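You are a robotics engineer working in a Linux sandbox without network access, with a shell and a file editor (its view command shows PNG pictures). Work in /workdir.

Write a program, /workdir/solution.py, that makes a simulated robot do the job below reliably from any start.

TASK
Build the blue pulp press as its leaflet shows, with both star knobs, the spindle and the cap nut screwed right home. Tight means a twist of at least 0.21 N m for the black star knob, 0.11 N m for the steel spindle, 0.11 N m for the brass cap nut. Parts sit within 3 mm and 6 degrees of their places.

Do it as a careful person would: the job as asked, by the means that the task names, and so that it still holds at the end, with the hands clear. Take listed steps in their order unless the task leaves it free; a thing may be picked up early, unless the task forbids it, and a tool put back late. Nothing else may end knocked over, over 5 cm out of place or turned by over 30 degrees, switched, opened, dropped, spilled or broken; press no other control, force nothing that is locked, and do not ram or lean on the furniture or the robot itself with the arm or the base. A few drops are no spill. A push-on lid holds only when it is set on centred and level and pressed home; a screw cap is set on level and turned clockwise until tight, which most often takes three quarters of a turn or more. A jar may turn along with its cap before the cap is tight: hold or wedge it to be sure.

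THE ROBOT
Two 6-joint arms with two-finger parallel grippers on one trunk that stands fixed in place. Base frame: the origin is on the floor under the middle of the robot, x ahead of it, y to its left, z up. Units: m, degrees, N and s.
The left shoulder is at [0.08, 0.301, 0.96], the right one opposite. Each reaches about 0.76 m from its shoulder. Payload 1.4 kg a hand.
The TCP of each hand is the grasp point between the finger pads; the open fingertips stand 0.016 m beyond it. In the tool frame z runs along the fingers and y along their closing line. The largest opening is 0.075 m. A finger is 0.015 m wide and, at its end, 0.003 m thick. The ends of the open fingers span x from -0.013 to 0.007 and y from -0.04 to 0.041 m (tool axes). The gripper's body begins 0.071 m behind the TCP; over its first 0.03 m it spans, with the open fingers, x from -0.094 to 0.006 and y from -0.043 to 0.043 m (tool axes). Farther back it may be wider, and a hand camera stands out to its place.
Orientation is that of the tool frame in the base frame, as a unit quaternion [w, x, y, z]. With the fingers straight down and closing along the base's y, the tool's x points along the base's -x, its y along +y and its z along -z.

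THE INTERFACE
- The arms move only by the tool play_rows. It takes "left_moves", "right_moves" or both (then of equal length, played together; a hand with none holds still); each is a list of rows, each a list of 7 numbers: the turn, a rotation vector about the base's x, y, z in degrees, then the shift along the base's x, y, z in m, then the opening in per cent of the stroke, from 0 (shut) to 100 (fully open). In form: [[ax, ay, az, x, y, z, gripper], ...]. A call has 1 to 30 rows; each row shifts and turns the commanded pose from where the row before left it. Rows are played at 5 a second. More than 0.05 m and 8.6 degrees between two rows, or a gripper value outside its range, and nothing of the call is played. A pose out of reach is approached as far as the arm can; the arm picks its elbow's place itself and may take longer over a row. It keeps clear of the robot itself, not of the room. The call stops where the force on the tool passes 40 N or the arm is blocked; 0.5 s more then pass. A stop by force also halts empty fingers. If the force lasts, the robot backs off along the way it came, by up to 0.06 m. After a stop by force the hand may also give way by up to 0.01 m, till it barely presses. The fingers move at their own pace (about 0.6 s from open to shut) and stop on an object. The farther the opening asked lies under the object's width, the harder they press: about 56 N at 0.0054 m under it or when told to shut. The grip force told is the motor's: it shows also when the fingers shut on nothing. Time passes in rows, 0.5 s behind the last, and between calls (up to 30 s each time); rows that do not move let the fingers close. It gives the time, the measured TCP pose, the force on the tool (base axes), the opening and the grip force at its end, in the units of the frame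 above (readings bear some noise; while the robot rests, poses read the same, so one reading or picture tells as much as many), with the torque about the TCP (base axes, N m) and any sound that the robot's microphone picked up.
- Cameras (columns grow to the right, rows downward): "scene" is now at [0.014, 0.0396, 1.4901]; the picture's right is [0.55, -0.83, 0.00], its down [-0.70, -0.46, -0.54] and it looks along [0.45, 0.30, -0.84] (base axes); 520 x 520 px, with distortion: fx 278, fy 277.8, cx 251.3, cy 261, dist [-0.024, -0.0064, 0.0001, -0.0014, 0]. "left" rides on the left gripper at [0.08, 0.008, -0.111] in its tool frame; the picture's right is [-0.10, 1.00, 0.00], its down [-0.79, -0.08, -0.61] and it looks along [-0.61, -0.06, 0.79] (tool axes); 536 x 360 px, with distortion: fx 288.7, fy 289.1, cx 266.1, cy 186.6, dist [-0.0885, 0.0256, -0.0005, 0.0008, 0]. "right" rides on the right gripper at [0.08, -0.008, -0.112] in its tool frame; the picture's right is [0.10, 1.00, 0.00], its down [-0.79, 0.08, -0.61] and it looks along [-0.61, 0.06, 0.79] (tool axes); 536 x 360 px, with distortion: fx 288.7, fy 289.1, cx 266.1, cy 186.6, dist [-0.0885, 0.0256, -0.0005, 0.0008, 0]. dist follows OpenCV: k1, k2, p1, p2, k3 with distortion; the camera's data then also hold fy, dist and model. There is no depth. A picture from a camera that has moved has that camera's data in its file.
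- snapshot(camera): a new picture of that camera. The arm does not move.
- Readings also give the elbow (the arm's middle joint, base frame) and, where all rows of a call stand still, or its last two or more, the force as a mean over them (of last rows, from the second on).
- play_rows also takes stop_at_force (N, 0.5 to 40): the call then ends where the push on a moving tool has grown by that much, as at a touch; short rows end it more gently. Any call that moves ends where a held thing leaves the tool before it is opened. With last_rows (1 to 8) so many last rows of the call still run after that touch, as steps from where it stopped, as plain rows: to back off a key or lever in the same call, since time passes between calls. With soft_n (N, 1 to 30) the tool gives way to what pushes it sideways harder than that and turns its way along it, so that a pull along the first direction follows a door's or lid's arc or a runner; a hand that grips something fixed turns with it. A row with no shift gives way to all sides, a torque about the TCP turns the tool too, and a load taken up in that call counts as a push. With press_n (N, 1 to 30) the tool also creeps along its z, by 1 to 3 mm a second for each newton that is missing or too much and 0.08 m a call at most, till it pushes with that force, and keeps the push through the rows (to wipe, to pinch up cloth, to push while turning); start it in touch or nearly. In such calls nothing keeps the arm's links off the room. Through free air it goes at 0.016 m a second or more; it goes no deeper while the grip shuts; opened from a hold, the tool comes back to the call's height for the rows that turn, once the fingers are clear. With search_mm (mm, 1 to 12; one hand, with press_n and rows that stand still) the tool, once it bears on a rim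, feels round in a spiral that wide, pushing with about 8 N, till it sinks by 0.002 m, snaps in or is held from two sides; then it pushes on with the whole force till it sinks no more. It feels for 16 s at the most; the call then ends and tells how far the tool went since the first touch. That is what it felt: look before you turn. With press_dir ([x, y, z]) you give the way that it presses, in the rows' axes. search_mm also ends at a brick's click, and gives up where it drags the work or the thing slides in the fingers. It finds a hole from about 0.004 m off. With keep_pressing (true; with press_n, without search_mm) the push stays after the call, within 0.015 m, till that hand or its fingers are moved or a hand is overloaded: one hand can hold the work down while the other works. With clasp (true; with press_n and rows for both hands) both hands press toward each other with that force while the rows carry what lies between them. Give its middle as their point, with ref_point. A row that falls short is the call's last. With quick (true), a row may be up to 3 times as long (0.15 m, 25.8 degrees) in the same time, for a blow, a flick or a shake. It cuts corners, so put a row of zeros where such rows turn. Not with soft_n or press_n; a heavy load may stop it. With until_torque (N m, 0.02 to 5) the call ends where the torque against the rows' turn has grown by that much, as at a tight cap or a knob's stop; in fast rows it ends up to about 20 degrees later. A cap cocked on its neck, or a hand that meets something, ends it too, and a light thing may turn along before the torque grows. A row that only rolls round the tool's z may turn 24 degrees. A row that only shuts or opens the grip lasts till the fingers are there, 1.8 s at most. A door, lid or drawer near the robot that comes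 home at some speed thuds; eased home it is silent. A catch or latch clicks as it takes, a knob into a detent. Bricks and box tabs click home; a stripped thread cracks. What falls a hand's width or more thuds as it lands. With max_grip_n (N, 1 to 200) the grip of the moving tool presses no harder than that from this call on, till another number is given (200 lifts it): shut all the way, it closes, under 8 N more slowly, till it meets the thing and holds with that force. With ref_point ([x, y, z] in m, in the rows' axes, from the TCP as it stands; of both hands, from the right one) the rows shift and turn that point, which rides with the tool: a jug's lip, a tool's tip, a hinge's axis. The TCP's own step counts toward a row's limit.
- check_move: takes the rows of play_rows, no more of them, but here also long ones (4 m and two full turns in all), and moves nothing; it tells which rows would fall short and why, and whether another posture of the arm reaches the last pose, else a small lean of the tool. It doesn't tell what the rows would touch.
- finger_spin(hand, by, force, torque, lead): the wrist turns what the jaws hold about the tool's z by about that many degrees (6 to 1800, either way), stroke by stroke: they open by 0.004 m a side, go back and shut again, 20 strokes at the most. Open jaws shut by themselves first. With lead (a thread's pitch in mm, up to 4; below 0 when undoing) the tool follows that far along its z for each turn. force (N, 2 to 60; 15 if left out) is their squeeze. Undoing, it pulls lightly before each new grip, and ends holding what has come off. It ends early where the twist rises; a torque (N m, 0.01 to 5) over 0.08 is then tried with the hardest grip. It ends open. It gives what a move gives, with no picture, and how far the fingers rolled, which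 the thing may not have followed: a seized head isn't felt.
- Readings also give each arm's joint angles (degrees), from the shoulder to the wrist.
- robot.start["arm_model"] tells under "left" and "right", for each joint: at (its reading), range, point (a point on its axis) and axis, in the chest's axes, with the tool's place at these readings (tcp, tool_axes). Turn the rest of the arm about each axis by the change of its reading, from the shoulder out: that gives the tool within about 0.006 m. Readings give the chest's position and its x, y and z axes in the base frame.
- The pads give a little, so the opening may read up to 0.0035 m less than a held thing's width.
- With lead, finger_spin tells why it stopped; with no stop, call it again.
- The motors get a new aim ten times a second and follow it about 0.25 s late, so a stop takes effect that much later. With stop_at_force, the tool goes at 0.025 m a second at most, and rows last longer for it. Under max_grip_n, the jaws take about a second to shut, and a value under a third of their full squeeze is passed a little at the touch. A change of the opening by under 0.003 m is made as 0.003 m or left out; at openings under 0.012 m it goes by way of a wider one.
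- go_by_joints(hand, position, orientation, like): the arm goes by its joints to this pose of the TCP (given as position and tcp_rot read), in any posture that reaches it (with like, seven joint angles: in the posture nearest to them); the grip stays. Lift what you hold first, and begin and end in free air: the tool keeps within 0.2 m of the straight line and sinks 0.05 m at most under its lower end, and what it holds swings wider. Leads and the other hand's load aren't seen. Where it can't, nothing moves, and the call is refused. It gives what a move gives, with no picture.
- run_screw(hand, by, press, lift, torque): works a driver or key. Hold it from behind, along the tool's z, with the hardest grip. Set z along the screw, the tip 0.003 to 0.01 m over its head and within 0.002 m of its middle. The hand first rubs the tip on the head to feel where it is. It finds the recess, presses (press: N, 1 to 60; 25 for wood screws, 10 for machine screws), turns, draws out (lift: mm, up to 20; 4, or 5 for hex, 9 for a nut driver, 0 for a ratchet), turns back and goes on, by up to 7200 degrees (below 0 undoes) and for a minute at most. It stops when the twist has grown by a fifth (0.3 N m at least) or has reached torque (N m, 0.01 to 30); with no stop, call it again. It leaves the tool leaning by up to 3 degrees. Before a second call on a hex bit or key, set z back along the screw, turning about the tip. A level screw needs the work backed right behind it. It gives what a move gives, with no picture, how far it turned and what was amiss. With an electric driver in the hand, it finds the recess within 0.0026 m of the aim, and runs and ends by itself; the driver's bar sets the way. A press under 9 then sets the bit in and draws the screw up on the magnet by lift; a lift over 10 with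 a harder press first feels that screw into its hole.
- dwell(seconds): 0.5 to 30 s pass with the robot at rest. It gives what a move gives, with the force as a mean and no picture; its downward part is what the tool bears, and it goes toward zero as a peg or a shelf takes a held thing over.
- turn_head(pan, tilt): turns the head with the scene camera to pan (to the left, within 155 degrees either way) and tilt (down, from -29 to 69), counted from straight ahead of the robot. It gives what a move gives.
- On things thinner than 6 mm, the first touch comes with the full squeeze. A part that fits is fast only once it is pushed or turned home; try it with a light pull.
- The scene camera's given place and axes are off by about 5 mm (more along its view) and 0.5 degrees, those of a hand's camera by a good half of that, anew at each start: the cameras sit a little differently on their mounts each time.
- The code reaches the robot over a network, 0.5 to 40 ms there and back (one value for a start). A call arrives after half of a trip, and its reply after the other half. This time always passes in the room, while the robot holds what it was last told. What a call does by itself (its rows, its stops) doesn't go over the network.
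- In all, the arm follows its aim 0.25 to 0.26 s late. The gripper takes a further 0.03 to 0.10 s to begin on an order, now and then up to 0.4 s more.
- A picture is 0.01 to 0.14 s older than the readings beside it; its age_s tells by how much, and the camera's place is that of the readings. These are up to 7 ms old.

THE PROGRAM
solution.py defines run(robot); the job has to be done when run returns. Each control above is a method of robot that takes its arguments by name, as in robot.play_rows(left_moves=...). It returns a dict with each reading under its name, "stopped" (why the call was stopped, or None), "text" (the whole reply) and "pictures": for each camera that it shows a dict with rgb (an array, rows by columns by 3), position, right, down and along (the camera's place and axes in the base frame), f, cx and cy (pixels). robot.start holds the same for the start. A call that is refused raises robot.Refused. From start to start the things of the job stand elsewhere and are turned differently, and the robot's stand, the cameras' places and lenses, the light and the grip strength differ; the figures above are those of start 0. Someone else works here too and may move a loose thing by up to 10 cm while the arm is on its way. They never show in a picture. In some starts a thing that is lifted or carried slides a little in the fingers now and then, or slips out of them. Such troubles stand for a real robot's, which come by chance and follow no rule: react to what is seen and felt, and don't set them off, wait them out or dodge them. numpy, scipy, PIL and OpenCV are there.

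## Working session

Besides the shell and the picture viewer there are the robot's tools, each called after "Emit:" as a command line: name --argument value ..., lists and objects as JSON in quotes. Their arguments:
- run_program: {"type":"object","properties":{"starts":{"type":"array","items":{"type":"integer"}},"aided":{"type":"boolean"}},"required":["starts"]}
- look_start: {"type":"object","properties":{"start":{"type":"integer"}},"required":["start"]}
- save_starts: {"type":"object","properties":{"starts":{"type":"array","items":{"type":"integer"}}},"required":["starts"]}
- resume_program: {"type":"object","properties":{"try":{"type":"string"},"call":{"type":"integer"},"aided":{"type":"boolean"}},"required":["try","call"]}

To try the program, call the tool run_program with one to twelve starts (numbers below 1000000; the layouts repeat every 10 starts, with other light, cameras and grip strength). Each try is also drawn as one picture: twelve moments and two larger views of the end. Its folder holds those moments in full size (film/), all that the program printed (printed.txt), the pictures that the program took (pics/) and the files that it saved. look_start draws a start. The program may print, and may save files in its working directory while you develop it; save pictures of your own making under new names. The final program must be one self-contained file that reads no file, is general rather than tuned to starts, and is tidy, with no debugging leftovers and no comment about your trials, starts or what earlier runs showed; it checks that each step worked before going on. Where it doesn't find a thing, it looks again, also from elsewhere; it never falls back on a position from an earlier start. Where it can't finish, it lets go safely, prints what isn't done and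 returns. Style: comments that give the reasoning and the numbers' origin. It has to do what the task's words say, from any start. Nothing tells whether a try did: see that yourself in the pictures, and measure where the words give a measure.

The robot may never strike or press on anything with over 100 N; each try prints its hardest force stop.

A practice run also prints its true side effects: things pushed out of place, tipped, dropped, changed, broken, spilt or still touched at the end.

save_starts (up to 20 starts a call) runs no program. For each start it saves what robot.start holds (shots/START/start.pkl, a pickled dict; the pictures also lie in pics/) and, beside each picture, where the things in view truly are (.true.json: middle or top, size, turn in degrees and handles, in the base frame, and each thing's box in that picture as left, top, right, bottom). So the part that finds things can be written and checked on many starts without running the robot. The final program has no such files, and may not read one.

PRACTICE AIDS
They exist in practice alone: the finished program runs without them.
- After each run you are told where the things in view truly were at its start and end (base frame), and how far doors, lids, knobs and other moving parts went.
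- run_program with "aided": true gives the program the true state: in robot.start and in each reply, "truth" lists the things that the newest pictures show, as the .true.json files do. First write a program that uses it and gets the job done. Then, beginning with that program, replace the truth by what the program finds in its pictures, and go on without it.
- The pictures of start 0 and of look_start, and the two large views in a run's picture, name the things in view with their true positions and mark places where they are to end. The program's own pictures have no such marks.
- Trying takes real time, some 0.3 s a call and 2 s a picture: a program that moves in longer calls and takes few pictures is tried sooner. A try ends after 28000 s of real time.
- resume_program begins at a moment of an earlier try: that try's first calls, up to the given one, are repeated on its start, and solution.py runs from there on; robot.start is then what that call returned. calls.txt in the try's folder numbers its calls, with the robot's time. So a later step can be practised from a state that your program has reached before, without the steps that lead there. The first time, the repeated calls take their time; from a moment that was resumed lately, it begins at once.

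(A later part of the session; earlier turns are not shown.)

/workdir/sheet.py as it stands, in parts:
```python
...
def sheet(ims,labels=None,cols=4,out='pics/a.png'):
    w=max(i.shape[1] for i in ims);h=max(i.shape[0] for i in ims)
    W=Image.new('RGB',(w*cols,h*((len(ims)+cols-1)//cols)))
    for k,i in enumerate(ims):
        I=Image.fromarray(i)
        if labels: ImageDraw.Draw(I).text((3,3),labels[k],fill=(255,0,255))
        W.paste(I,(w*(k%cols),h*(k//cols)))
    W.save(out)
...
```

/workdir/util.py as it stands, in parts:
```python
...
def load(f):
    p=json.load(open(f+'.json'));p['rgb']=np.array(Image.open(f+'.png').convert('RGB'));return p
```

```bash
cd /workdir && cat exp/lib0.py
```

```text
import numpy as np, pickle
from scipy.spatial.transform import Rotation as Rot
np.set_printoptions(suppress=True,precision=4,linewidth=160)
def quat(q): return Rot.from_quat([q[1],q[2],q[3],q[0]]).as_matrix()
def rv(R): return np.degrees(Rot.from_matrix(R).as_rotvec())
def rot(v): return Rot.from_rotvec(np.radians(v)).as_matrix()
def Rz(a): return rot([0,0,a])
def Ry(a): return rot([0,a,0])
def Rx(a): return rot([a,0,0])
DOWN=np.diag([-1.,1,-1])
SG={'left':1,'right':-1}
LO=np.array([-148,-88,2,-88,2,-118.]);HI=np.array([173,118,175,88,178,118.])
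L1=0.264;L2=np.hypot(.06,.245);A2=np.degrees(np.arctan2(.06,.245))
def ik(h,p,R):
    s=SG[h]
    W=np.array(p)-0.044*R[:,0]-0.1663*R[:,2]-[0.06,0.3*s,0.96]
    az=np.arctan2(W[1],W[0]);e=np.array([np.cos(az),np.sin(az),0]);n=np.array([-e[1],e[0],0])
    z=R[:,2];pit=np.arctan2(z@e,z[2])%(2*np.pi)
    q5=np.degrees(np.arccos(-s*(z@n)))
    a=np.hypot(W[0],W[1])-0.02-0.074*np.sin(pit);b=W[2]-0.074*np.cos(pit)
    D=np.hypot(a,b)
    c=(D*D-L1*L1-L2*L2)/(2*L1*L2)
    el=np.arccos(np.clip(c,-1,1))
    q2=np.degrees(np.arctan2(a,b)-np.arctan2(L2*np.sin(el),L1+L2*np.cos(el)))
    q3=np.degrees(el)+A2
    q4=np.degrees(pit)-q2-q3
    x0=e*np.cos(pit)-np.array([0,0,1])*np.sin(pit)
    q6=-s*np.degrees(np.arctan2(np.cross(x0,R[:,0])@z,x0@R[:,0]))
    q=np.array([-s*np.degrees(az),q2,q3,q4,q5,q6])
    return q,min((L1+L2-D)*1000,np.min(q-LO),np.min(HI-q))
def cam_tool(st,h):
    pic=st['pictures'][h];R=quat(st[h+'_tcp_rot'])
    return R.T@(pic['position']-np.array(st[h+'_position'])),R.T@np.array([pic['right'],pic['down'],pic['along']]).T
class Bot:
    def __init__(s,robot):
        s.robot=robot;s.r=robot.start
        s.cmd={h:(np.array(s.r[h+'_position']),quat(s.r[h+'_tcp_rot'])) for h in SG}
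        s.g={h:100 for h in SG};s.log=[]
    def pose(s,h): return np.array(s.r[h+'_position']),quat(s.r[h+'_tcp_rot'])
    def q(s,h): return np.array(s.r[h+'_joint angles'])[[0,1,3,4,5,6]]
    def go(s,h,p,R=None,g=None,step=0.03,ang=7,wait=0,quiet=False,**kw):
        p0,R0=s.cmd[h]
        if R is None:R=R0
        if g is not None:s.g[h]=g
        d=np.array(p)-p0;w=rv(R@R0.T)
        n=int(max(np.linalg.norm(d)/step,np.linalg.norm(w)/ang))+1
        rows=[[*(w/n),*(d/n),s.g[h]]]*n+[[0]*6+[s.g[h]]]*wait
        for i in range(0,len(rows),30):
            s.r=r=s.robot.play_rows(**{h+'_moves':rows[i:i+30]},**kw)
            if r['stopped']:break
        s.cmd[h]=(np.array(p),R)
        a,B=s.pose(h)
        if not quiet: print('go',h[0],np.array(p),'err',np.round((a-p)*1000,1),np.round(rv(B@R.T),1),r['stopped'],r[h+'_ft_force'],r[h+'_grip_width'],[l for l in r['text'].split('\n') if 'reach' in l or 'sound' in l or 'heard' in l] or '')
        return r
    def snap(s,c,tag=''):
        r=s.robot.snapshot(camera=c)
        s.log.append(dict(cam=c,tag=tag,pic=r['pictures'][c],truth=r.get('truth'),r={k:v for k,v in s.r.items() if k not in('pictures','truth')},cmd=dict(s.cmd)))
        return r
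    def save(s): pickle.dump(s.log,open('log.pkl','wb'))
def hand_pts(w=0.075):
    P=[]
    for s in(-1,1):
        for t in np.linspace(0,1,8):
            z=0.016-t*0.087
            for x in(0.007-0.02*t,-0.013-0.06*t):
                for y in (w/2,w/2+0.003+0.033*t): P.append([x,s*y,z])
    for x in np.linspace(-0.094,0.006,6):
        for y in np.linspace(-0.05,0.05,6):
            for z in(-0.071,-0.1,-0.14,-0.18): P.append([x,y,z])
    for x in np.linspace(0,0.105,6):
        for y in(-0.025,0,0.025):
            for z in(-0.085,-0.13): P.append([x,y,z])
    return np.array(P)
def obstacles(truth):
    O=[]
    for t in truth:
        if 'size' not in t: continue
        c=np.array(t['centre']);Y=Rz(t['yaw'])
        if 'press base' in t['name']:
            for s in(-1,1):O.append((*(c+Y@[0.072*s,0.036,0])[:2],0.015,0.916))
            O.append((*c[:2],0.11,0.80))
        elif 'leaflet' in t['name']: pass
        else: O.append((*c[:2],max(t['size'][:2])/2*1.1,t['foot_top_z'][1]))
    return np.array(O)
def clearance(p,R,O,w=0.075):
    X=p+hand_pts(w)@R.T
    d=np.linalg.norm(X[:,None,:2]-O[None,:,:2],axis=2)-O[:,2]
    return min(np.maximum(d,X[:,2:]-O[:,3]).min(),X[:,2].min()-0.74)
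def view(b,h,X,dist,tilt,dyaw,O,row=20,zs=0.95,tag=''):
    c,C=cam_tool(b.robot.start,h)
    az=np.degrees(np.arctan2(X[1]-0.3*SG[h],X[0]-0.06))
    for d in np.arange(dist,dist+0.15,0.01):
        R=Rz(az)@Ry(-tilt)@Rz(dyaw)@DOWN
        u=np.array([-np.sin(np.radians(row)),0,np.cos(np.radians(row))])
        p=np.array(X)-R@u*d-R@c
        if ik(h,p,R)[1]>4 and clearance(p,R,O)>0.025: break
    else:
        print('no view',tag,tilt,dyaw);return
    def high(p,R):
        q=np.array([p[0],p[1],max(p[2],zs)]);e=q-[0.06,0.3*SG[h],0];e[2]=0;e/=np.linalg.norm(e)
        k=0
        while ik(h,q,R)[1]<2 and k<20:q=q-e*0.005;k+=1
        return q
    p0,R0=b.cmd[h]
    b.go(h,high(p0,R0),quiet=True,step=0.04)
    b.go(h,high(p,R),R,quiet=True,step=0.04,ang=8)
    r=b.go(h,p,R,quiet=True,wait=2)
    if r['stopped']:print(tag,r['stopped'])
    b.snap(h,f'{tag} {tilt} {dyaw} {d:.2f}')
def fk(h,q,full=False):
    s=SG[h];a=np.radians(q);Z=Rz(-s*q[0]);e,n,u=Z.T
    S=np.array([0.06,0.3*s,0.96]);d=lambda t:e*np.sin(t)+u*np.cos(t)
    p2=S+0.02*e;p3=p2+L1*d(a[1]);p4=p3+L2*d(a[1]+a[2]-np.radians(A2));pit=a[1]+a[2]+a[3];W=p4+0.074*d(pit)
    x0=d(pit+np.pi/2);z=d(pit)*np.sin(a[4])-s*n*np.cos(a[4])
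    x=x0*np.cos(a[5])-s*np.cross(z,x0)*np.sin(a[5]);R=np.c_[x,np.cross(z,x),z]
    p=W+0.044*x+0.1663*z
    if not full:return p,R
    ax=np.array([-s*u,n,n,n,-s*x0,-s*z]);ps=np.array([S,p2,p3,p4,W,W])
    return p,R,np.r_[np.cross(ax,p-ps).T,ax.T]
def jgo(b,h,q,g=None,wait=0,step=6,**kw):
    p0,R0=b.cmd[h];q0=ik(h,p0,R0)[0]
    if g is not None:b.g[h]=g
    n=int(np.abs((q-q0)*[2,2,2,1.5,1,1]).max()/step)+1;rows=[]
    for i in range(1,n+1):
        p,R=fk(h,q0+(q-q0)*i/n);rows.append([*rv(R@R0.T),*(p-p0),b.g[h]]);p0,R0=p,R
    rows+=[[0]*6+[b.g[h]]]*wait
    for i in range(0,len(rows),30):b.r=b.robot.play_rows(**{h+'_moves':rows[i:i+30]},**kw)
    b.cmd[h]=(p0,R0)
    if 'reach' in b.r['text'] or b.r['stopped']:print(b.r['stopped'],[l for l in b.r['text'].split('\n') if 'reach' in l])
    return b.r
```

```bash
cd /workdir && cat exp/vis0.py && cat exp/geo0.py
```

```text
import numpy as np, cv2
from scipy.spatial.transform import Rotation as Rot
MM=0.001
class Tube:
    def __init__(s,z0,z1,r,bore=0,top_r=None,at=(0,0),edges='btsio'):
        s.z0,s.z1,s.r0,s.bore=z0*MM,z1*MM,r*MM,bore*MM
        s.r1=s.r0 if top_r is None else top_r*MM
        s.at=np.array(at)*MM;s.edges=edges
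    def rims(s,step,N=None):
        for k,r,z,up in(('b',s.r0,s.z0,1),('t',s.r1,s.z1,-1),('i',s.bore,s.z1,-1),('o',s.bore,s.z0,1)):
            if k in s.edges and r>0:
                n=max(14,int(6.28*r/step)) if N is None else N
                a=np.arange(n)*2*np.pi/n;c,si=np.cos(a),np.sin(a)
                yield np.c_[s.at[0]+r*c,s.at[1]+r*si,np.full(n,z)],np.c_[-si,c,0*c],up
    def sides(s,eye,step,N=None):
        if 's' not in s.edges:return
        v=eye[:2]-s.at;d=np.hypot(*v)
        r=s.r0+(s.r1-s.r0)*(eye[2]-s.z0)/(s.z1-s.z0)
        if abs(r)>=d:return
        n=max(2,int((s.z1-s.z0)/step)) if N is None else N
        t=(np.arange(n)[:,None]+.5)/n
        for sg in(-1,1):
            a=np.arctan2(v[1],v[0])+sg*np.arccos(r/d);u=np.array([np.cos(a),np.sin(a)])
            A=np.r_[s.at+s.r0*u,s.z0];B=np.r_[s.at+s.r1*u,s.z1]
            yield A+t*(B-A),np.tile((B-A)/np.linalg.norm(B-A),(n,1))
    def blocks(s,P,D,e):
        dz=np.where(np.abs(D[:,2])<1e-9,1e-9,D[:,2])
        a=(s.z0+e-P[:,2])/dz;b=(s.z1-e-P[:,2])/dz
        t0=np.maximum(np.minimum(a,b),0);t1=np.minimum(np.maximum(a,b),1)
        p=P[:,:2]-s.at;d=D[:,:2]
        tm=np.clip(-(p*d).sum(1)/((d*d).sum(1)+1e-15),t0,t1)
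        rad=lambda t:np.linalg.norm(p+d*t[:,None],axis=1)
        out=lambda t:s.r0+(s.r1-s.r0)*(P[:,2]+t*dz-s.z0)/(s.z1-s.z0)-e
        hit=(t1>t0)&((rad(tm)<out(tm))|(rad(t0)<out(t0))|(rad(t1)<out(t1)))
        return hit&(np.maximum(rad(t0),rad(t1))>s.bore+e) if s.bore else hit
class Slab:
    def __init__(s,z0,z1,poly,edges='bt'):
        s.z0,s.z1=z0*MM,z1*MM;s.poly=np.array(poly)*MM;s.edges=edges
        t=np.roll(s.poly,-1,0)-s.poly;s.len=np.linalg.norm(t,axis=1);s.t=t/s.len[:,None]
        s.N=np.r_[np.c_[s.t[:,1],-s.t[:,0],0*s.len],[[0,0,1],[0,0,-1]]]
        s.d=np.r_[(s.N[:-2,:2]*s.poly).sum(1),s.z1,-s.z0]
    def rims(s,step,N=None):
        cum=np.r_[0,np.cumsum(s.len)];n=int(cum[-1]/step) if N is None else 3*N
        u=(np.arange(n)+.5)*cum[-1]/n;i=np.searchsorted(cum,u)-1
        xy=s.poly[i]+s.t[i]*(u-cum[i])[:,None]
        for k,z,up in(('b',s.z0,1),('t',s.z1,-1)):
            if k in s.edges: yield np.c_[xy,np.full(n,z)],np.c_[s.t[i],np.zeros(n)],up
    def sides(s,eye,step,N=None): return ()
    def blocks(s,P,D,e):
        den=D@s.N.T;den[np.abs(den)<1e-9]=1e-9
        t=(s.d-e-P@s.N.T)/den
        return np.where(den<0,t,0).max(1).clip(0)<np.where(den>0,t,1).min(1).clip(None,1)
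def rrect(x0,x1,y0,y1,r):
    a=np.radians(np.arange(0,91,22.5))
    return np.concatenate([np.c_[x+r*np.cos(a+k*np.pi/2),y+r*np.sin(a+k*np.pi/2)] for k,(x,y) in enumerate([(x1-r,y1-r),(x0+r,y1-r),(x0+r,y0+r),(x1-r,y0+r)])])
def pose(R=np.eye(3),p=(0,0,0)):
    T=np.eye(4);T[:3,:3]=R;T[:3,3]=p;return T
def apply(T,P): return P@T[:3,:3].T+T[:3,3]
def inv(T): return pose(T[:3,:3].T,-T[:3,:3].T@T[:3,3])
def samples(solids,eye,step,N=None):
    Ps,Ts,ok=[],[],[]
    for s in solids:
        for P,T,up in s.rims(step,N):
            Q=P+[0,0,up*0.001];k=np.ones(len(P),bool)
            for o in solids:
                if o is not s:k&=~o.blocks(Q,np.tile([0,0,1e-5],(len(Q),1)),1e-4)
            Ps.append(P);Ts.append(T);ok.append(k)
        got=0
        for P,T in s.sides(eye,step,None if N is None else N//4):Ps.append(P);Ts.append(T);ok.append(np.ones(len(P),bool));got=1
        if N and not got and 's' in s.edges: Ps.append(np.zeros((N//4*2,3)));Ts.append(np.ones((N//4*2,3)));ok.append(np.zeros(N//4*2,bool))
    return np.concatenate(Ps),np.concatenate(Ts),np.concatenate(ok)
def hidden(P,eye,bodies,e=0.0003):
    h=np.zeros(len(P),bool)
    for solids,T in bodies:
        Ti=inv(T);Q=apply(Ti,P);D=apply(Ti,eye)-Q
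        for s in solids:h|=s.blocks(Q,D,e)
    return h
class View:
    def __init__(s,pic):
        s.rgb=pic['rgb'];s.f=np.array([pic['f'],pic['fy']]);s.c=np.array([pic['cx'],pic['cy']]);s.k=np.array(pic['dist'])
        U,_,V=np.linalg.svd(np.array([pic['right'],pic['down'],pic['along']]).T)
        s.T=pose(U@V,pic['position']);s.T0=s.T.copy()
        g=cv2.GaussianBlur(s.rgb.astype(np.float32),(0,0),0.7)
        w=1/(cv2.GaussianBlur(g.mean(2),(0,0),3)+30)[...,None]
        s.gx=cv2.Scharr(g,-1,1,0)*w/32;s.gy=cv2.Scharr(g,-1,0,1)*w/32
        s.mask=np.zeros(g.shape[:2],np.uint8)
    def px(s,C):
        z=np.maximum(C[...,2],1e-3);x=C[...,0]/z;y=C[...,1]/z
        r=np.minimum(x*x+y*y,2.5);k=s.k;m=1+r*(k[0]+r*(k[1]+r*k[4]))
        return np.stack([x*m+2*k[2]*x*y+k[3]*(r+2*x*x),y*m+k[2]*(r+2*y*y)+2*k[3]*x*y],-1)*s.f+s.c
    def proj(s,P,T=None): return s.px(apply(inv(s.T if T is None else T),P))
    def ray(s,uv):
        K=np.array([[s.f[0],0,s.c[0]],[0,s.f[1],s.c[1]],[0,0,1]])
        n=cv2.undistortPoints(np.array(uv,float).reshape(-1,1,2),K,s.k).reshape(-1,2)
        return np.c_[n,np.ones(len(n))]@s.T[:3,:3].T
    def onz(s,uv,z):
        r=s.ray(uv);c=s.T[:3,3];return c+r*((z-c[2])/r[:,2])[:,None]
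    def free(s,uv,m=3):
        H,W=s.mask.shape;u=np.rint(uv).astype(int)
        ok=(u[...,0]>=m)&(u[...,0]<W-m)&(u[...,1]>=m)&(u[...,1]<H-m)
        return ok&(s.mask[u[...,1].clip(0,H-1),u[...,0].clip(0,W-1)]==0)
    def across(s,uv,n):
        u=uv[...,0].astype(np.float32);v=uv[...,1].astype(np.float32)
        gx=cv2.remap(s.gx,u,v,cv2.INTER_LINEAR);gy=cv2.remap(s.gy,u,v,cv2.INTER_LINEAR)
        a=gx*n[...,0,None]+gy*n[...,1,None];b=gx*n[...,1,None]-gy*n[...,0,None]
        return np.sqrt((a*a).mean(-1)),np.sqrt((b*b).mean(-1))
    def match(s,uv,n,L):
        o=np.arange(-L,L+.01,0.5)
        a,b=s.across(uv[:,None]+o[:,None]*n[:,None],n[:,None])
        pk=np.zeros(a.shape,bool);pk[:,1:-1]=(a[:,1:-1]>a[:,:-2])&(a[:,1:-1]>=a[:,2:])
        sc=pk*(a>1.5*b)*np.minimum(a,0.06)*np.exp(-2*(o/L)**2)
        j=sc.argmax(1).clip(1,len(o)-2);i=np.arange(len(uv))
        l,m,r=a[i,j-1],a[i,j],a[i,j+1]
        d=o[j]+0.25*(l-r)/np.minimum(l-2*m+r,-1e-9)
        return d,np.where(sc[i,j]>0,np.clip((m-0.012)/0.05,0,1),0)
def normals(v,P,T):
    uv=v.proj(P);t=v.proj(P+1e-4*T)-uv;t/=np.linalg.norm(t,axis=1)[:,None]+1e-12
    return uv,np.c_[-t[:,1],t[:,0]]
G=dict(plw=98,plb=53,plf=53,plh=12,plr=14,tw=30,tf=114,ry=76,bosh=60,bos0=14,bos1=11,rodr=4,rodh=176,trr=52,tri=47.5,trz0=46,trz=60,trf=52,ped0=38,ped1=34,cy=83,cri=24,cro=27,crz=15,
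 pil_b=6,cup_b=20,disc_b=4.5,bas_b=31,ram_h=8,ram_r=11,dish_b=43,dish_f=3,whl_h=8,whl_i=32,hub=13,whl_b=5,yk_w=10,yk_h=18,yk_e=14,yk_b=5,yk_c=18,yk_br=13,yk_bi=8.5,yk_t=22,
 ho_h=6,ho_y=55,ho_r=14,ho_b=8,kn_r=15,kn_z=7,kn_b=4,kn_boss=10,sp_t=7,sp_z0=36,sp_z1=52,sp_s=4)
def models(G):
    g=type('g',(),G)
    M={}
    M['base']=[Slab(0,g.plh,rrect(-g.plw,g.plw,-g.plf,g.plb,g.plr)),Slab(0,g.plh,rrect(-g.tw,g.tw,-g.tf,0,g.plr)),
      Tube(g.plh,g.crz,g.cro,g.cri,at=(0,-g.cy),edges='tib'),Tube(g.plh,g.trz0,g.ped0,top_r=g.ped1,edges='bs'),Tube(g.trz0,g.trz,g.trr,g.tri,edges='btsi'),Tube(g.trz0,g.trf,g.tri,edges='t')]
    for s in(-1,1): M['base']+=[Tube(g.plh,g.bosh,g.bos0,top_r=g.bos1,at=(s*g.ry,0)),Tube(g.bosh,g.rodh,g.rodr,at=(s*g.ry,0),edges='ts')]
    M['pillar']=[Tube(0,80,10,g.pil_b)]
    M['cup']=[Tube(0,32,23,g.cup_b,edges='btsi')]
    M['disc']=[Tube(0,14,29,g.disc_b)]
    M['basket']=[Tube(0,60,34,g.bas_b)]
    M['ram']=[Tube(0,g.ram_h,30),Tube(g.ram_h,60,g.ram_r)]
    M['dish']=[Tube(0,22,46,g.dish_b,edges='btsi'),Tube(0,g.dish_f,g.dish_b,edges='t')]
    M['wheel']=[Tube(0,g.whl_h,40,g.whl_i),Tube(0,24,g.hub,g.whl_b,edges='tsi')]
    M['yoke']=[Slab(0,g.yk_h,[(-76,-g.yk_w),(76,-g.yk_w),(76,g.yk_w),(-76,g.yk_w)][:0]+[(-66,-g.yk_w),(-10,-g.yk_w),(-10,g.yk_w),(-66,g.yk_w)]),Slab(0,g.yk_h,[(10,-g.yk_w),(66,-g.yk_w),(66,g.yk_w),(10,g.yk_w)]),Tube(0,g.yk_h,g.yk_c),Tube(g.yk_h,g.yk_t,g.yk_br,g.yk_bi,edges='btsi')]+[Tube(0,g.yk_h,g.yk_e,g.yk_b,at=(s*g.ry,0),edges='btsi') for s in(-1,1)]
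    M['holder']=[Slab(0,g.ho_h,rrect(-26,26,-75,75,6)),Tube(g.ho_h,47,g.ho_r,g.ho_b,at=(0,g.ho_y),edges='btsi')]
    M['knob']=[Tube(g.kn_z,21,g.kn_r,g.kn_b,edges='btsi'),Tube(0,g.kn_z,g.kn_boss,edges='bs')]
    M['nut']=[Tube(0,10,12.3,edges='bs'),Tube(10,19,11.5,top_r=5,edges='s')]
    M['spindle']=[Tube(0,g.sp_z0,g.sp_t,edges='bs'),Tube(g.sp_z0,g.sp_z1,14.5),Tube(g.sp_z1,86,g.sp_s,edges='ts')]
    return M
def Zr(a): return Rot.from_euler('z',a,degrees=True).as_matrix()
def place(t,G=G):
    n=t['name'].split()[-1];c=np.array(t['centre']);Y=Zr(t.get('yaw',0));c[2]=t['foot_top_z'][0]
    if n=='base': c=c+Y@[0,(G['tf']-G['plb'])/2000,0]
    if n=='dish': c=c+Y@[0,0.014,0]
    return n,pose(Y,c)
```

View /workdir/start0/pics/000_scene.png

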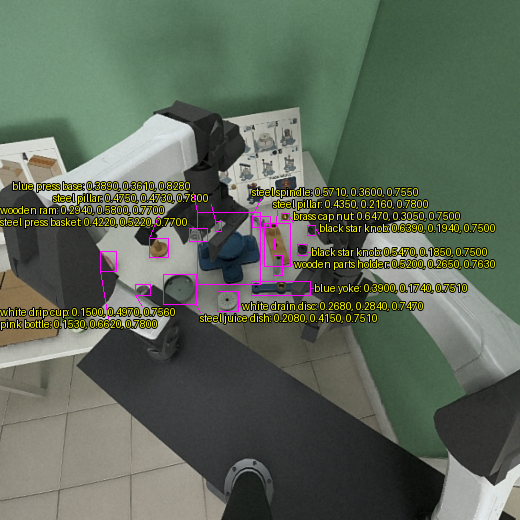

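```bash
cd /workdir && cat util.py sheet.py lay.py lay2.py && ls shots/0 shots/0/pics runs/005_start0 runs/005_start0/pics runs/006_start1/pics runs/007_start4/pics && python3 -c "
import pickle
G=pickle.load(open('G.pkl','rb'));print({k:round(float(v),1) for k,v in G.items()})
st=pickle.load(open('shots/0/start.pkl','rb'));print(st.keys());print(st['text'][:1500]);print({k:(v if k!='rgb' else v.shape) for k,v in st['pictures']['scene'].items()})"; cat shots/1/pics/*scene.true.json | head -60
```

```text
import numpy as np, cv2, json, pickle
from PIL import Image
def cam(p):
    K=np.array([[p['f'],0,p['cx']],[0,p['fy'],p['cy']],[0,0,1.]])
    R=np.array([p['right'],p['down'],p['along']]).T
    return K,np.array(p['dist']),R,np.array(p['position'])
def ray(p,uv):
    K,d,R,c=cam(p)
    n=cv2.undistortPoints(np.array(uv,float).reshape(-1,1,2),K,d).reshape(-1,2)
    return np.c_[n,np.ones(len(n))]@R.T
def onz(p,uv,z):
    r=ray(p,uv);c=np.array(p['position'])
    return c+r*((z-c[2])/r[:,2])[:,None]
def proj(p,X):
    K,d,R,c=cam(p)
    Y=(np.array(X,float).reshape(-1,3)-c)@R
    return cv2.projectPoints(Y,np.zeros(3),np.zeros(3),K,d)[0].reshape(-1,2)
def load(f):
    p=json.load(open(f+'.json'));p['rgb']=np.array(Image.open(f+'.png').convert('RGB'));return p
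import pickle,sys
from util import *
from PIL import ImageDraw
def sheet(ims,labels=None,cols=4,out='pics/a.png'):
    w=max(i.shape[1] for i in ims);h=max(i.shape[0] for i in ims)
    W=Image.new('RGB',(w*cols,h*((len(ims)+cols-1)//cols)))
    for k,i in enumerate(ims):
        I=Image.fromarray(i)
        if labels: ImageDraw.Draw(I).text((3,3),labels[k],fill=(255,0,255))
        W.paste(I,(w*(k%cols),h*(k//cols)))
    W.save(out)
def crop(im,c,half,scale,flip=True):
    hx,hy=(half,half) if np.isscalar(half) else half
    s=-scale if flip else scale
    M=np.array([[s,0,hx*scale-s*c[0]],[0,s,hy*scale-s*c[1]]],float)
    return cv2.warpAffine(im,M,(int(2*hx*scale),int(2*hy*scale)),flags=cv2.INTER_CUBIC)
import json,glob,numpy as np
for s in range(20):
    th={}
    for c in ['scene','left','right']:
        for t in json.load(open(f'shots/{s}/pics/000_{c}.true.json'))['things']:
            th[(t['name'],tuple(t['centre']))]=t
    bs=[t for t in th.values() if 'press base' in t['name']]
    if not bs:
        print(s,[t['name'] for t in th.values()]); continue
    b=bs[0]
    print('== start',s,b['name'],b['centre'],b['yaw'],b['size'])
    if s>=10 or s<2: continue
    a=np.radians(b['yaw']);R=np.array([[np.cos(a),np.sin(a)],[-np.sin(a),np.cos(a)]])
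    for k,t in sorted(th.items()):
        if 'bottle' in t['name'] and s>2: continue
        d=R@(np.array(t['centre'][:2])-b['centre'][:2])
        print('  %-20s'%t['name'],t['centre'],'rel',np.round(d,3),'ry',(t['yaw']-b['yaw']+180)%360-180,t['tilt'],t['size'] if s<3 else '')
import json,glob,numpy as np,pickle
for s in range(20):
    th={}
    for c in ['scene','left','right']:
        for t in json.load(open(f'shots/{s}/pics/000_{c}.true.json'))['things']:
            th[(t['name'],tuple(t['centre']))]=t
    st=pickle.load(open(f'shots/{s}/start.pkl','rb'))
    print('== start',s,st['head pan, tilt'],st['left_position'],st['right_position'],st['pictures']['scene']['position'])
    if s in (2,3,4,8,12):
      for k,t in sorted(th.items()):
        print('  %-20s'%t['name'],t['centre'],t['yaw'],t['tilt'])
runs/005_start0:
calls.txt
film
film.png
log.pkl
pics
printed.txt
solution.py

runs/005_start0/pics:
000_left.json
000_left.png
000_right.json
000_right.png
000_scene.json
000_scene.png
006_left.json
006_left.png
011_left.json
011_left.png
016_left.json
016_left.png
021_left.json
021_left.png
025_left.json
025_left.png
030_left.json
030_left.png
036_left.json
036_left.png
040_left.json
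040_left.png
045_left.json
045_left.png
050_left.json
050_left.png
055_left.json
055_left.png
060_left.json
060_left.png
064_left.json
064_left.png
069_left.json
069_left.png
074_left.json
074_left.png
079_left.json
079_left.png
084_left.json
084_left.png
089_left.json
089_left.png
094_left.json
094_left.png
098_left.json
098_left.png
103_left.json
103_left.png
107_left.json
107_left.png
112_left.json
112_left.png
117_left.json
117_left.png

runs/006_start1/pics:
000_left.json
000_left.png
000_right.json
000_right.png
000_scene.json
000_scene.png
005_left.json
005_left.png
007_left.json
007_left.png
010_left.json
010_left.png
012_left.json
012_left.png
014_left.json
014_left.png
022_right.json
022_right.png
024_right.json
024_right.png
027_scene.json
027_scene.png
029_scene.json
029_scene.png
031_scene.json
031_scene.png
033_scene.json
033_scene.png
035_scene.json
035_scene.png
037_scene.json
037_scene.png
039_scene.json
039_scene.png
041_scene.json
041_scene.png

runs/007_start4/pics:
000_left.json
000_left.png
000_right.json
000_right.png
000_scene.json
000_scene.png
094_left.json
094_left.png
096_left.json
096_left.png
098_left.json
098_left.png
101_left.json
101_left.png
103_left.json
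103_left.png
105_left.json
105_left.png
196_right.json
196_right.png
198_right.json
198_right.png
200_right.json
200_right.png
202_right.json
202_right.png
204_right.json
204_right.png
207_right.json
207_right.png

shots/0:
pics
start.pkl

shots/0/pics:
000_left.json
000_left.png
000_left.true.json
000_right.json
000_right.png
000_right.true.json
000_scene.json
000_scene.png
000_scene.true.json
{'plw': 97.3, 'plb': 53.9, 'plf': 53.2, 'plh': 11.2, 'plr': 18.1, 'tw': 30.6, 'tf': 112.5, 'ry': 74.8, 'bosh': 62.0, 'bos0': 15.4, 'bos1': 11.9, 'rodr': 3.7, 'rodh': 176.0, 'trr': 51.6, 'tri': 45.9, 'trz0': 45.9, 'trz': 60.4, 'trf': 52.7, 'ped0': 39.2, 'ped1': 30.3, 'cy': 82.4, 'cri': 22.4, 'cro': 22.6, 'crz': 14.7, 'pil_b': 5.6, 'cup_b': 19.7, 'disc_b': 4.1, 'bas_b': 30.9, 'ram_h': 8.2, 'ram_r': 10.6, 'dish_b': 42.9, 'dish_f': 4.0, 'whl_h': 7.8, 'whl_i': 31.0, 'hub': 13.1, 'whl_b': 5.4, 'yk_w': 9.8, 'yk_h': 18.0, 'yk_e': 14.8, 'yk_b': 4.5, 'yk_c': 17.8, 'yk_br': 12.9, 'yk_bi': 9.1, 'yk_t': 22.2, 'ho_h': 7.4, 'ho_y': 52.1, 'ho_r': 13.9, 'ho_b': 7.9, 'kn_r': 15.6, 'kn_z': 7.2, 'kn_b': 4.0, 'kn_boss': 9.1, 'sp_t': 7.0, 'sp_z0': 36.0, 'sp_z1': 52.0, 'sp_s': 4.0}
dict_keys(['stopped', 'text', 't', 'left_position', 'left_tcp_rot', 'left_ft_force', 'left_moment', 'left_grip_width', 'left_gripper_force', 'left_joint angles', 'left_elbow', 'right_position', 'right_tcp_rot', 'right_ft_force', 'right_moment', 'right_grip_width', 'right_gripper_force', 'right_joint angles', 'right_elbow', 'chest position', 'chest axes', 'head pan, tilt', 'pictures', 'arm_model'])
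t: 0.0
left_position: [0.2395, 0.312, 1.0231]
left_tcp_rot: [0.001, 0.012, 1.0, -0.003]
left_ft_force: [-0.4, 0.1, 0.3]
left_moment: [-0.04, -0.01, -0.02]
left_grip_width: 0.075
left_gripper_force: 0.0
left_joint angles: [-3.0, -9.8, 0.0, 103.7, 86.1, 89.7, -4.4]
left_elbow: [0.0349, 0.2991, 1.2199]
right_position: [0.2651, 0.044, 0.9703]
right_tcp_rot: [-0.004, -0.01, 1.0, 0.002]
right_ft_force: [-0.2, -0.6, -0.8]
right_moment: [0.0, 0.02, 0.02]
right_grip_width: 0.075
right_gripper_force: 0.1
right_joint angles: [54.0, 36.3, 0.0, 59.0, 84.8, 89.4, 52.8]
right_elbow: [0.1639, -0.158, 1.1728]
chest position: [0.0002, -0.0, 0.9601]
chest axes: [[1.0, -0.0002, 0.0], [0.0002, 1.0, 0.0], [0.0, 0.0, 1.0]]
head pan, tilt: [33.4, 57.0]
{'position': array([0.014 , 0.0396, 1.4901]), 'right': array([ 0.5508, -0.8347,  0.    ]), 'down': array([-0.7002, -0.4621, -0.5442]), 'along': array([ 0.4542,  0.2997, -0.8389]), 'f': 278.0, 'cx': 251.3, 'cy': 261.0, 'fy': 277.8, 'dist': array([-0.024 , -0.0064,  0.0001, -0.0014,  0.    ]), 'model': 'radial', 'age_s': 0.085, 'rgb': (520, 520, 3)}
{"time_s": 0.0, "things": [{"name": "white drip cup", "centre": [0.524, 0.176, 0.756], "size": [0.046, 0.046, 0.032], "yaw": -126.0, "tilt": 0, "foot_top_z": [0.74, 0.772], "box": [135, 260, 141, 275]}, {"name": "steel juice dish", "centre": [0.348, 0.139, 0.751], "size": [0.092, 0.12, 0.022], "yaw": -38.0, "tilt": 0, "foot_top_z": [0.74, 0.762], "box": [141, 300, 184, 334]}, {"name": "white drain disc", "centre": [0.341, -0.029, 0.747], "size": [0.058, 0.058, 0.014], "yaw": -80.0, "tilt": 0, "foot_top_z": [0.74, 0.754], "box": [213, 295, 233, 316]}, {"name": "steel press basket", "centre": [0.488, 0.05, 0.77], "size": [0.068, 0.068, 0.06], "yaw": -118.0, "tilt": 0, "foot_top_z": [0.74, 0.8], "box": [193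, 264, 197, 276]}, {"name": "wooden ram", "centre": [0.61, 0.119, 0.77], "size": [0.06, 0.06, 0.06], "yaw": 91.0, "tilt": 0, "foot_top_z": [0.74, 0.8]}, {"name": "steel pillar", "centre": [0.632, -0.111, 0.78], "size": [0.02, 0.02, 0.08], "yaw": 50.0, "tilt": 0, "foot_top_z": [0.74, 0.82], "box": [222, 206, 230, 226]}, {"name": "steel pillar", "centre": [0.669, -0.431, 0.78], "size": [0.02, 0.02, 0.08], "yaw": -2.0, "tilt": 0, "foot_top_z": [0.74, 0.82]}, {"name": "blue yoke", "centre": [0.32, -0.203, 0.751], "size": [0.18, 0.036, 0.022], "yaw": 100.0, "tilt": 0, "foot_top_z": [0.74, 0.762], "box": [255, 279, 311, 313]}, {"name": "red hand wheel", "centre": [0.376, -0.469, 0.752], "size": [0.08, 0.08, 0.024], "yaw": -169.0, "tilt": 0, "foot_top_z": [0.74, 0.764], "box": [345, 248, 369, 270]}, {"name": "black star knob", "centre": [0.388, -0.346, 0.75], "size": [0.033, 0.033, 0.021], "yaw": -22.0, "tilt": 0, "foot_top_z": [0.74, 0.761], "box": [314, 258, 325, 269]}, {"name": "black star knob", "centre": [0.617, -0.459, 0.75], "size": [0.033, 0.033, 0.021], "yaw": -128.0, "tilt": 0, "foot_top_z": [0.74, 0.761]}, {"name": "steel spindle", "centre": [0.615, -0.276, 0.755], "size": [0.029, 0.029, 0.086], "yaw": 53.0, "tilt": 90, "foot_top_z": [0.74, 0.769], "box": [264, 210, 274, 219]}, {"name": "brass cap nut", "centre": [0.52, -0.344, 0.75], "size": [0.025, 0.025, 0.02], "yaw": -54.0, "tilt": 0, "foot_top_z": [0.74, 0.759]}, {"name": "wooden parts holder", "centre": [0.511, -0.273, 0.763], "size": [0.052, 0.15, 0.047], "yaw": -91.0, "tilt": 0, "foot_top_z": [0.74, 0.787], "box": [270, 221, 299, 260]}, {"name": "orange bottle", "centre": [0.382, 0.26, 0.78], "size": [0.04, 0.04, 0.08], "yaw": -103.0, "tilt": 0, "foot_top_z": [0.74, 0.82], "box": [102, 305, 127, 326]}, {"name":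 "blue press base", "centre": [0.481, -0.12, 0.828], "size": [0.196, 0.167, 0.176], "yaw": -90.0, "tilt": 0, "foot_top_z": [0.74, 0.916], "box": [206, 209, 271, 283]}]}
```

```bash
cd /workdir && cat m2.py m4.py m5.py m6.py
```

```text
from m1 import *
import sys
np.set_printoptions(suppress=True,precision=2,linewidth=170)
def twist(x): return pose(Rot.from_rotvec(x[:3]).as_matrix(),x[3:])
def allpts(v,B,step=0.003,N=None):
    Ps,Ts,oks=[],[],[]
    for so,T in B:
        P,Tt,ok=samples(so,apply(inv(T),v.T[:3,3]),step,N);Ps.append(apply(T,P));Ts.append(Tt@T[:3,:3].T);oks.append(ok)
    return np.concatenate(Ps),np.concatenate(Ts),np.concatenate(oks)
def vis(v,B,P,ok):
    C=apply(inv(v.T),P);ok=ok&(C[:,2]>0.03)&(np.hypot(C[:,0],C[:,1])<1.3*C[:,2])&v.free(v.proj(P))
    ok[ok]=~hidden(P[ok],v.T[:3,3],B);return ok
def camjac(v,P,n):
    uv=v.proj(P);return np.stack([((v.proj(P,v.T@twist(e*1e-5))-uv)*n).sum(1)/1e-5 for e in np.eye(6)],1)
def fitcam(v,B,coarse=True):
    if coarse:
        P,T,ok=allpts(v,B,0.005);ok=vis(v,B,P,ok);P,T=P[ok],T[ok];best=(-1,)
        for roll in np.radians([-3,-1.5,0,1.5,3]):
            T0=v.T;v.T=T0@twist(np.r_[0,0,roll,0,0,0]);uv,n=normals(v,P,T)
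            g=np.arange(-24,25,1.5);S=np.stack(np.meshgrid(g,g),-1).reshape(-1,2)
            a,b=v.across(uv[None]+S[:,None],n[None]);sc=np.clip(a-b,0,0.05).mean(1)
            if sc.max()>best[0]:s=S[sc.argmax()];best=(sc.max(),v.T@twist(np.r_[s[1]/320,-s[0]/340,0,0,0,0]))
            v.T=T0
        v.T=best[1]
    for L in ([8,8,6,6,4,4,3,3,2] if coarse else [3,2,2]):
        P,T,ok=allpts(v,B);ok=vis(v,B,P,ok);P,T=P[ok],T[ok]
        uv,n=normals(v,P,T);d,w=v.match(uv,n,L);J=camjac(v,P,n);x=np.zeros(6)
        for k in range(4):
            r=d-J@x;W=w/(1+(r/(L/4))**2)
            x=np.linalg.solve(J.T@(J*W[:,None])+np.diag([1e3]*3+[3e4]*3),J.T@(W*d))
        v.T=v.T@twist(x)
    return (w*(np.abs(d)<0.7)).sum()/len(w),len(w)
def loadviews(f):
    L=[l for l in pickle.load(open(f,'rb')) if l['cam']!='scene']
    m=np.percentile([l['pic']['rgb'].max(2) for l in L],90,axis=0)<105;m[:130]=0
    m=cv2.dilate(m.astype(np.uint8),np.ones((7,7)))
    V=[]
    for l in L:
        v=View(l['pic']);v.mask=m;v.l=l;V.append(v)
    th=things(L)
    for v in V:v.th=th
    return V
def bodies(v,G,M=None):
    M=M or models(G);return [(M[n],T) for n,T in (place(t,G) for t in v.th)]
if __name__=='__main__':
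    V=loadviews('runs/005_start0/log.pkl')[:20]+loadviews('runs/005_start5/log.pkl')
    for i,v in enumerate(V):
        v.sc=fitcam(v,bodies(v,G));E=inv(v.T0)@v.T
        print(i,np.round(v.sc,2),np.degrees(Rot.from_matrix(v.T[:3,:3]@v.T0[:3,:3].T).as_rotvec()),(v.T-v.T0)[:3,3]*1000)
    pickle.dump([v.T for v in V],open('cams.pkl','wb'))
from m2 import *
from kin import Kin,IDX
from scipy.optimize import least_squares
def fkT(k,q):
    p,R=k.fk(q);return pose(R,p)
def analyse(V,start,h):
    k=Kin(pickle.load(open(f'shots/{start}/start.pkl','rb')),h)
    Q=np.array([np.array(v.l['r'][h+'_joint angles'])[IDX] for v in V])
    def feats(q):
        p,R,ps,ax=k.fk(q,True);g=np.array([0,0,-9.81]);hand=p-0.11*R[:,2]-0.04*R[:,0]
        ms=[(1.4,(ps[1]+ps[2])/2,1),(1.0,(ps[2]+ps[3])/2,2),(0.45,ps[4],3),(0.4,ps[5],4),(0.7,hand,5)]
        return np.array([sum(np.cross(c-ps[j],m*g)@ax[j] for m,c,l in ms if l>=j) for j in range(6)])
    tau=np.array([feats(q) for q in Q])
    def res(x,mode):
        r=[]
        for v,q,t in zip(V,Q,tau):
            dq=x[:6]+(x[12:18]*t if mode>0 else 0)+(x[18:24]*np.tanh(t/0.1) if mode>1 else 0)
            T=fkT(k,q+dq)@inv(fkT(k,q))@v.T0@twist(np.r_[np.radians(x[6:9]),x[9:12]/1000])
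            r.append(np.r_[np.degrees(Rot.from_matrix(v.T[:3,:3]@T[:3,:3].T).as_rotvec())*4,(v.T-T)[:3,3]*1000])
        return np.r_[np.ravel(r),x[:6]*.2,x[6:9],x[9:12]*.2,x[12:]*.3]
    for mode in range(3):
        s=least_squares(res,np.zeros(24),args=(mode,),loss='soft_l1');r=s.fun[:6*len(V)].reshape(-1,6)/[4,4,4,1,1,1]
        print(mode,'off',s.x[:6],'cam',s.x[6:12],'comp',s.x[12:18],'lash',s.x[18:]);print('   rms',r.std(0),'med',np.median(abs(r),0))
    return r,tau
if __name__=='__main__':
    V=loadviews('runs/005_start0/log.pkl')[:20]+loadviews('runs/005_start5/log.pkl')
    G=pickle.load(open('G.pkl','rb'));G.update(plw=98,plb=54,plf=54,plh=11.5,plr=18,tw=31,tf=113,ry=75,rodr=3.9,cro=24.5,crz=15,cri=22.4)
    for v,T in zip(V,pickle.load(open('cams2.pkl','rb'))):v.T=T;v.sc=fitcam(v,bodies(v,G),False)
    r,t=analyse([v for v in V[:20] if v.sc[1]>450],0,'left');print(np.c_[r,t])
    r,t=analyse([v for v in V[20:] if v.sc[1]>600],5,'right')
from m2 import *
from scipy.optimize import least_squares
exec(open('exp/lib0.py').read().split('class Bot')[0])
np.set_printoptions(precision=1)
obs=[]
def add(key,h,pic,r):
    v=View(pic);v.T=inv(pose(quat(r[h+'_tcp_rot']),r[h+'_position']))@v.T;v.w=r[h+'_grip_width'];v.h=h;v.key=key;obs.append(v)
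L=pickle.load(open('runs/007_start4/log.pkl','rb'))
for l in L: add((4,l['cam']),l['cam'],l['pic'],l['r'])
for s in range(20):
    st=pickle.load(open(f'shots/{s}/start.pkl','rb'))
    for h in SG: add((s,h),h,st['pictures'][h],st)
NOM={}
for h in SG:
    Ts=[v.T for v in obs if v.h==h];NOM[h]=pose(Rot.from_matrix([T[:3,:3] for T in Ts]).mean().as_matrix(),np.mean([T[:3,3] for T in Ts],0));print(h,NOM[h][:3,3]*1000,np.std([T[:3,3] for T in Ts],0)*1000,np.std([rv(T[:3,:3]@NOM[h][:3,:3].T) for T in Ts],0)*10)
for v in obs:v.T=NOM[v.h].copy()
A0=[(198,322),(198,172),(193,154),(189,153),(165,186),(81,265),(68,285)];A1=[(254,325),(251,168),(247,149),(243,148),(227,181),(159,263),(152,284)]
B0=[(358,278),(342,158),(344,140),(348,139),(375,170),(455,228),(496,290)];B1=[(300,282),(288,165),(287,145),(291,144),(308,177),(374,246),(394,302)]
def tri(a,b,sg):
    f=lambda x:np.r_[obs[0].proj(x+[0,sg*.0375,0])-a,obs[3].proj(x+[0,sg*.0095,0])-b]
    return least_squares(f,np.zeros(3)).x
F=np.array([[tri(a,b,-1) for a,b in zip(A0,A1)],[tri(a,b,1) for a,b in zip(B0,B1)]]);print(F*1000)
keys=sorted({v.key for v in obs});mount={k:np.zeros(6) for k in keys}
def pts(F,v):
    P=[];T=[]
    for f,sg in zip(F,(-1,1)):
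        f=(f+[0,sg*v.w/2,0])*[1,SG[v.h],1]
        for i,n in enumerate([16,4,2,6,12,4]):
            t=(np.arange(n)[:,None]+.5)/n*.8+.1
            if i==0:t=t*.65+.35
            P.append(f[i]+t*(f[i+1]-f[i]));T.append(np.tile((f[i+1]-f[i])/np.linalg.norm(f[i+1]-f[i]),(n,1)))
    return np.concatenate(P),np.concatenate(T)
for Lr in[16,16,12,12,8,8,5,5,3,3,3,3,2,2]:
    n0=F.size;H=np.eye(n0+6*len(keys));H[:n0,:n0]*=3e4;b=np.zeros(len(H));sc=[]
    for k,key in enumerate(keys):
        i=n0+6*k+np.arange(6);pr=np.array([1/.005**2]*3+[1/.002**2]*3)*2;H[i,i]=pr;b[i]=-pr*mount[key]
    for v in obs:
        if v.w<0.01:continue
        v.T=NOM[v.h]@twist(mount[v.key]);P,T=pts(F,v);uv,n=normals(v,P,T);d,w=v.match(uv,n,Lr);w=w/(1+(d/(Lr/3))**2);sc.append(np.median(abs(d)))
        J=np.zeros((len(d),len(H)));J[:,n0+6*keys.index(v.key):][:,:6]=camjac(v,P,n)
        if Lr<10:
          for j,e in enumerate(np.eye(n0)):J[:,j]=((v.proj(pts(F+1e-5*e.reshape(F.shape),v)[0])-uv)*n).sum(1)/1e-5
        H+=J.T@(J*w[:,None]);b+=J.T@(w*d)
    x=np.linalg.solve(H,b);F+=x[:n0].reshape(F.shape)
    for k,key in enumerate(keys):mount[key]+=x[n0+6*k:][:6]
print(F*1000);print(np.round(sc,2).tolist());Mo=np.array(list(mount.values()))*([57.3]*3+[1000]*3);np.set_printoptions(precision=2);print(Mo.mean(0),Mo.std(0))
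for k in[(0,'left'),(5,'right')]:print(k,mount[k]*([57.3]*3+[1000]*3))
pickle.dump((F,NOM),open('F.pkl','wb'))
from m2 import *
exec(open('exp/lib0.py').read().split('class Bot')[0]);exec('def fk'+open('exp/lib0.py').read().split('def fk')[1])
def spheres(h,q,w=0.075):
    p,R=fk(h,q);s=SG[h];S=[]
    for x,y,z,r in[(88,8*s,-121,18),(55,5*s,-123,7),(25,3*s,-125,7),(-44,0,-105,30),(-44,0,-135,30),(-44,0,-166,34),(-82,0,-95,16)]+[(x,y,-78,12) for x in(-4,-44,-84) for y in(-33,0,33)]:S.append([*(p+R@[x,y,z]/1000),r/1000])
    a=np.radians(q);e,n,u=Rz(-s*q[0]).T;d=lambda t:e*np.sin(t)+u*np.cos(t)
    p2=np.array([.06,.3*s,.96])+.02*e;p3=p2+L1*d(a[1]);p4=p3+L2*d(a[1]+a[2]-np.radians(A2));pit=a[1]+a[2]+a[3];W=p4+0.074*d(pit)
    S+=[[*(W-0.045*d(pit+np.pi/2)),.034],[*p4,.042],[*p3,0.045]]
    k=p3-0.06*d(a[1]+a[2]+np.pi/2)
    S+=[[*(p4+(k-p4)*t),.033] for t in(.2,.4,.6,.8,1)]
    return np.array(S)
def show(v,S,sc,shift=(0,0)):
    im=cv2.resize((255*(v.rgb/255.)**.7).astype(np.uint8),None,fx=sc,fy=sc,interpolation=cv2.INTER_CUBIC)
    for s in S:
        C=apply(inv(v.T),s[:3])
        if C[2]>.05:cv2.circle(im,tuple(((v.px(C)+shift)*sc).astype(int).tolist()),int(s[3]/C[2]*v.f[0]*sc),(255,255,0),1)
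    return im
L=pickle.load(open('runs/006_start1/log.pkl','rb'));Q=lambda r,h:np.array(r[h+'_joint angles'])[[0,1,3,4,5,6]]
ims=[show(View(L[i]['pic']),spheres('right',Q(L[i]['r'],'right')),2.5)[300:750,480:1000][::-1,::-1].copy() for i in(1,2,3)]
for s,h,b in[(1,'right',(230,620)),(5,'right',(230,620)),(0,'left',(170,60))]:
    st=pickle.load(open(f'shots/{s}/start.pkl','rb'));ims.append(show(View(st['pictures']['scene']),spheres(h,Q(st,h)),2.3)[b[0]:b[0]+450,b[1]:b[1]+520].copy())
sheet(ims,cols=3)
p=load('shots/4/pics/000_scene')
for z in(0.88,0.9,0.915):print(z,onz(p,[(16,351),(463,334),(492,462),(3,490)],z).ravel())
v=View(L[0]['pic']);print(v.onz([(536-323,360-205),(536-323,360-230)],0.9),v.onz([(536-323,360-230)],0.86))
```

View /workdir/runs/005_start5/film.png

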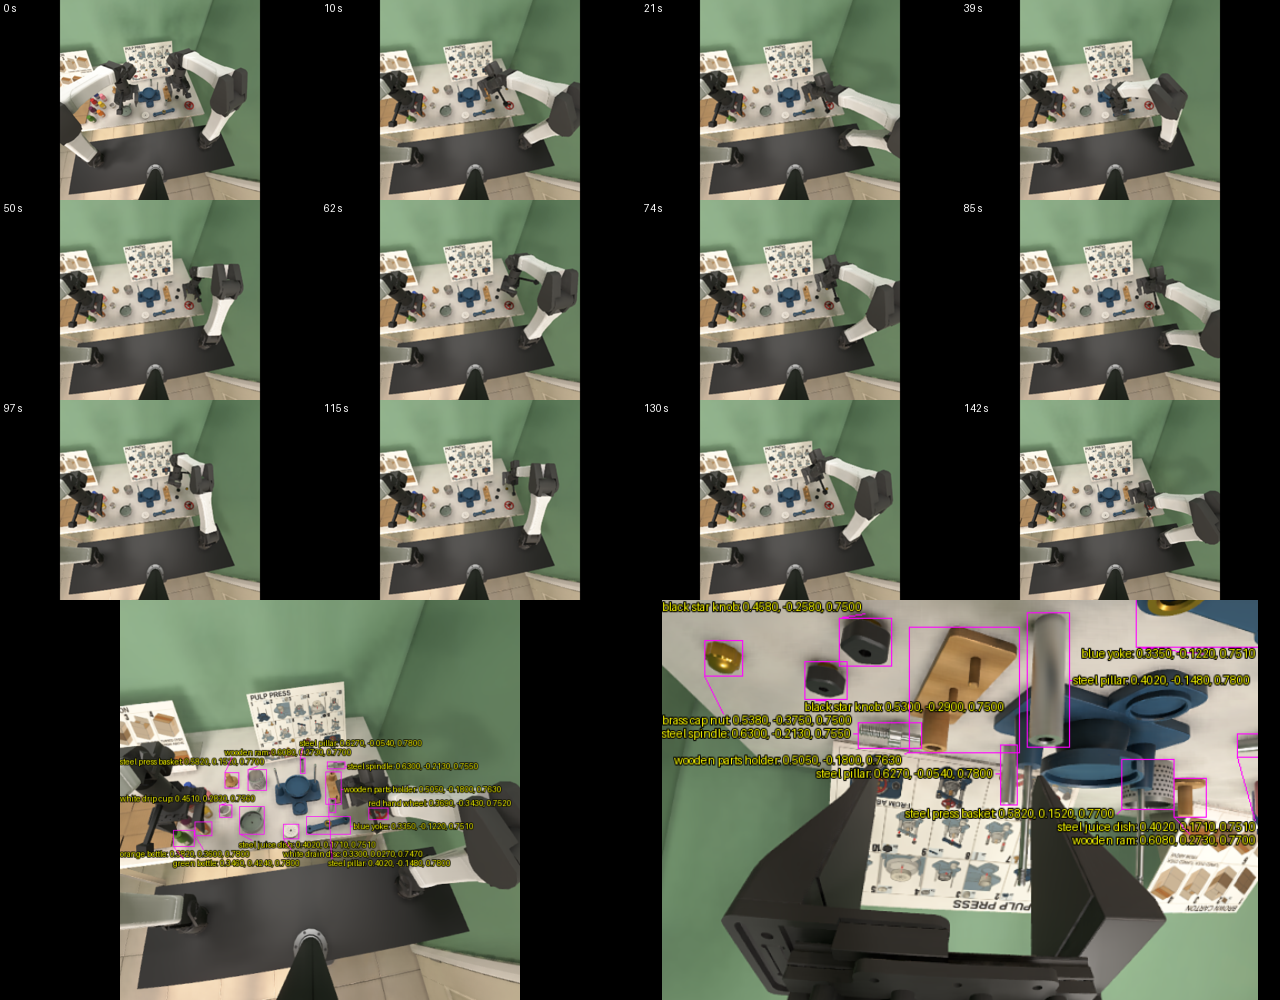

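```bash
cd /workdir && python3 - <<'E'
from sheet import *
L=pickle.load(open('runs/005_start5/log.pkl','rb'))
L=[l for l in L if l['cam']!='scene']
print(len(L))
sheet([l['pic']['rgb'] for l in L[::2][:9]],[l['tag'] for l in L[::2][:9]],cols=3,out='pics/a.png')
ims=[]
for s in range(10):
    p=load(f'shots/{s}/pics/000_scene');ims.append(cv2.resize(p['rgb'][130:390,70:450],None,fx=1.25,fy=1.25,interpolation=cv2.INTER_CUBIC))
sheet(ims,[str(i) for i in range(10)],cols=4,out='pics/b.png')
E
```

```text
28
```

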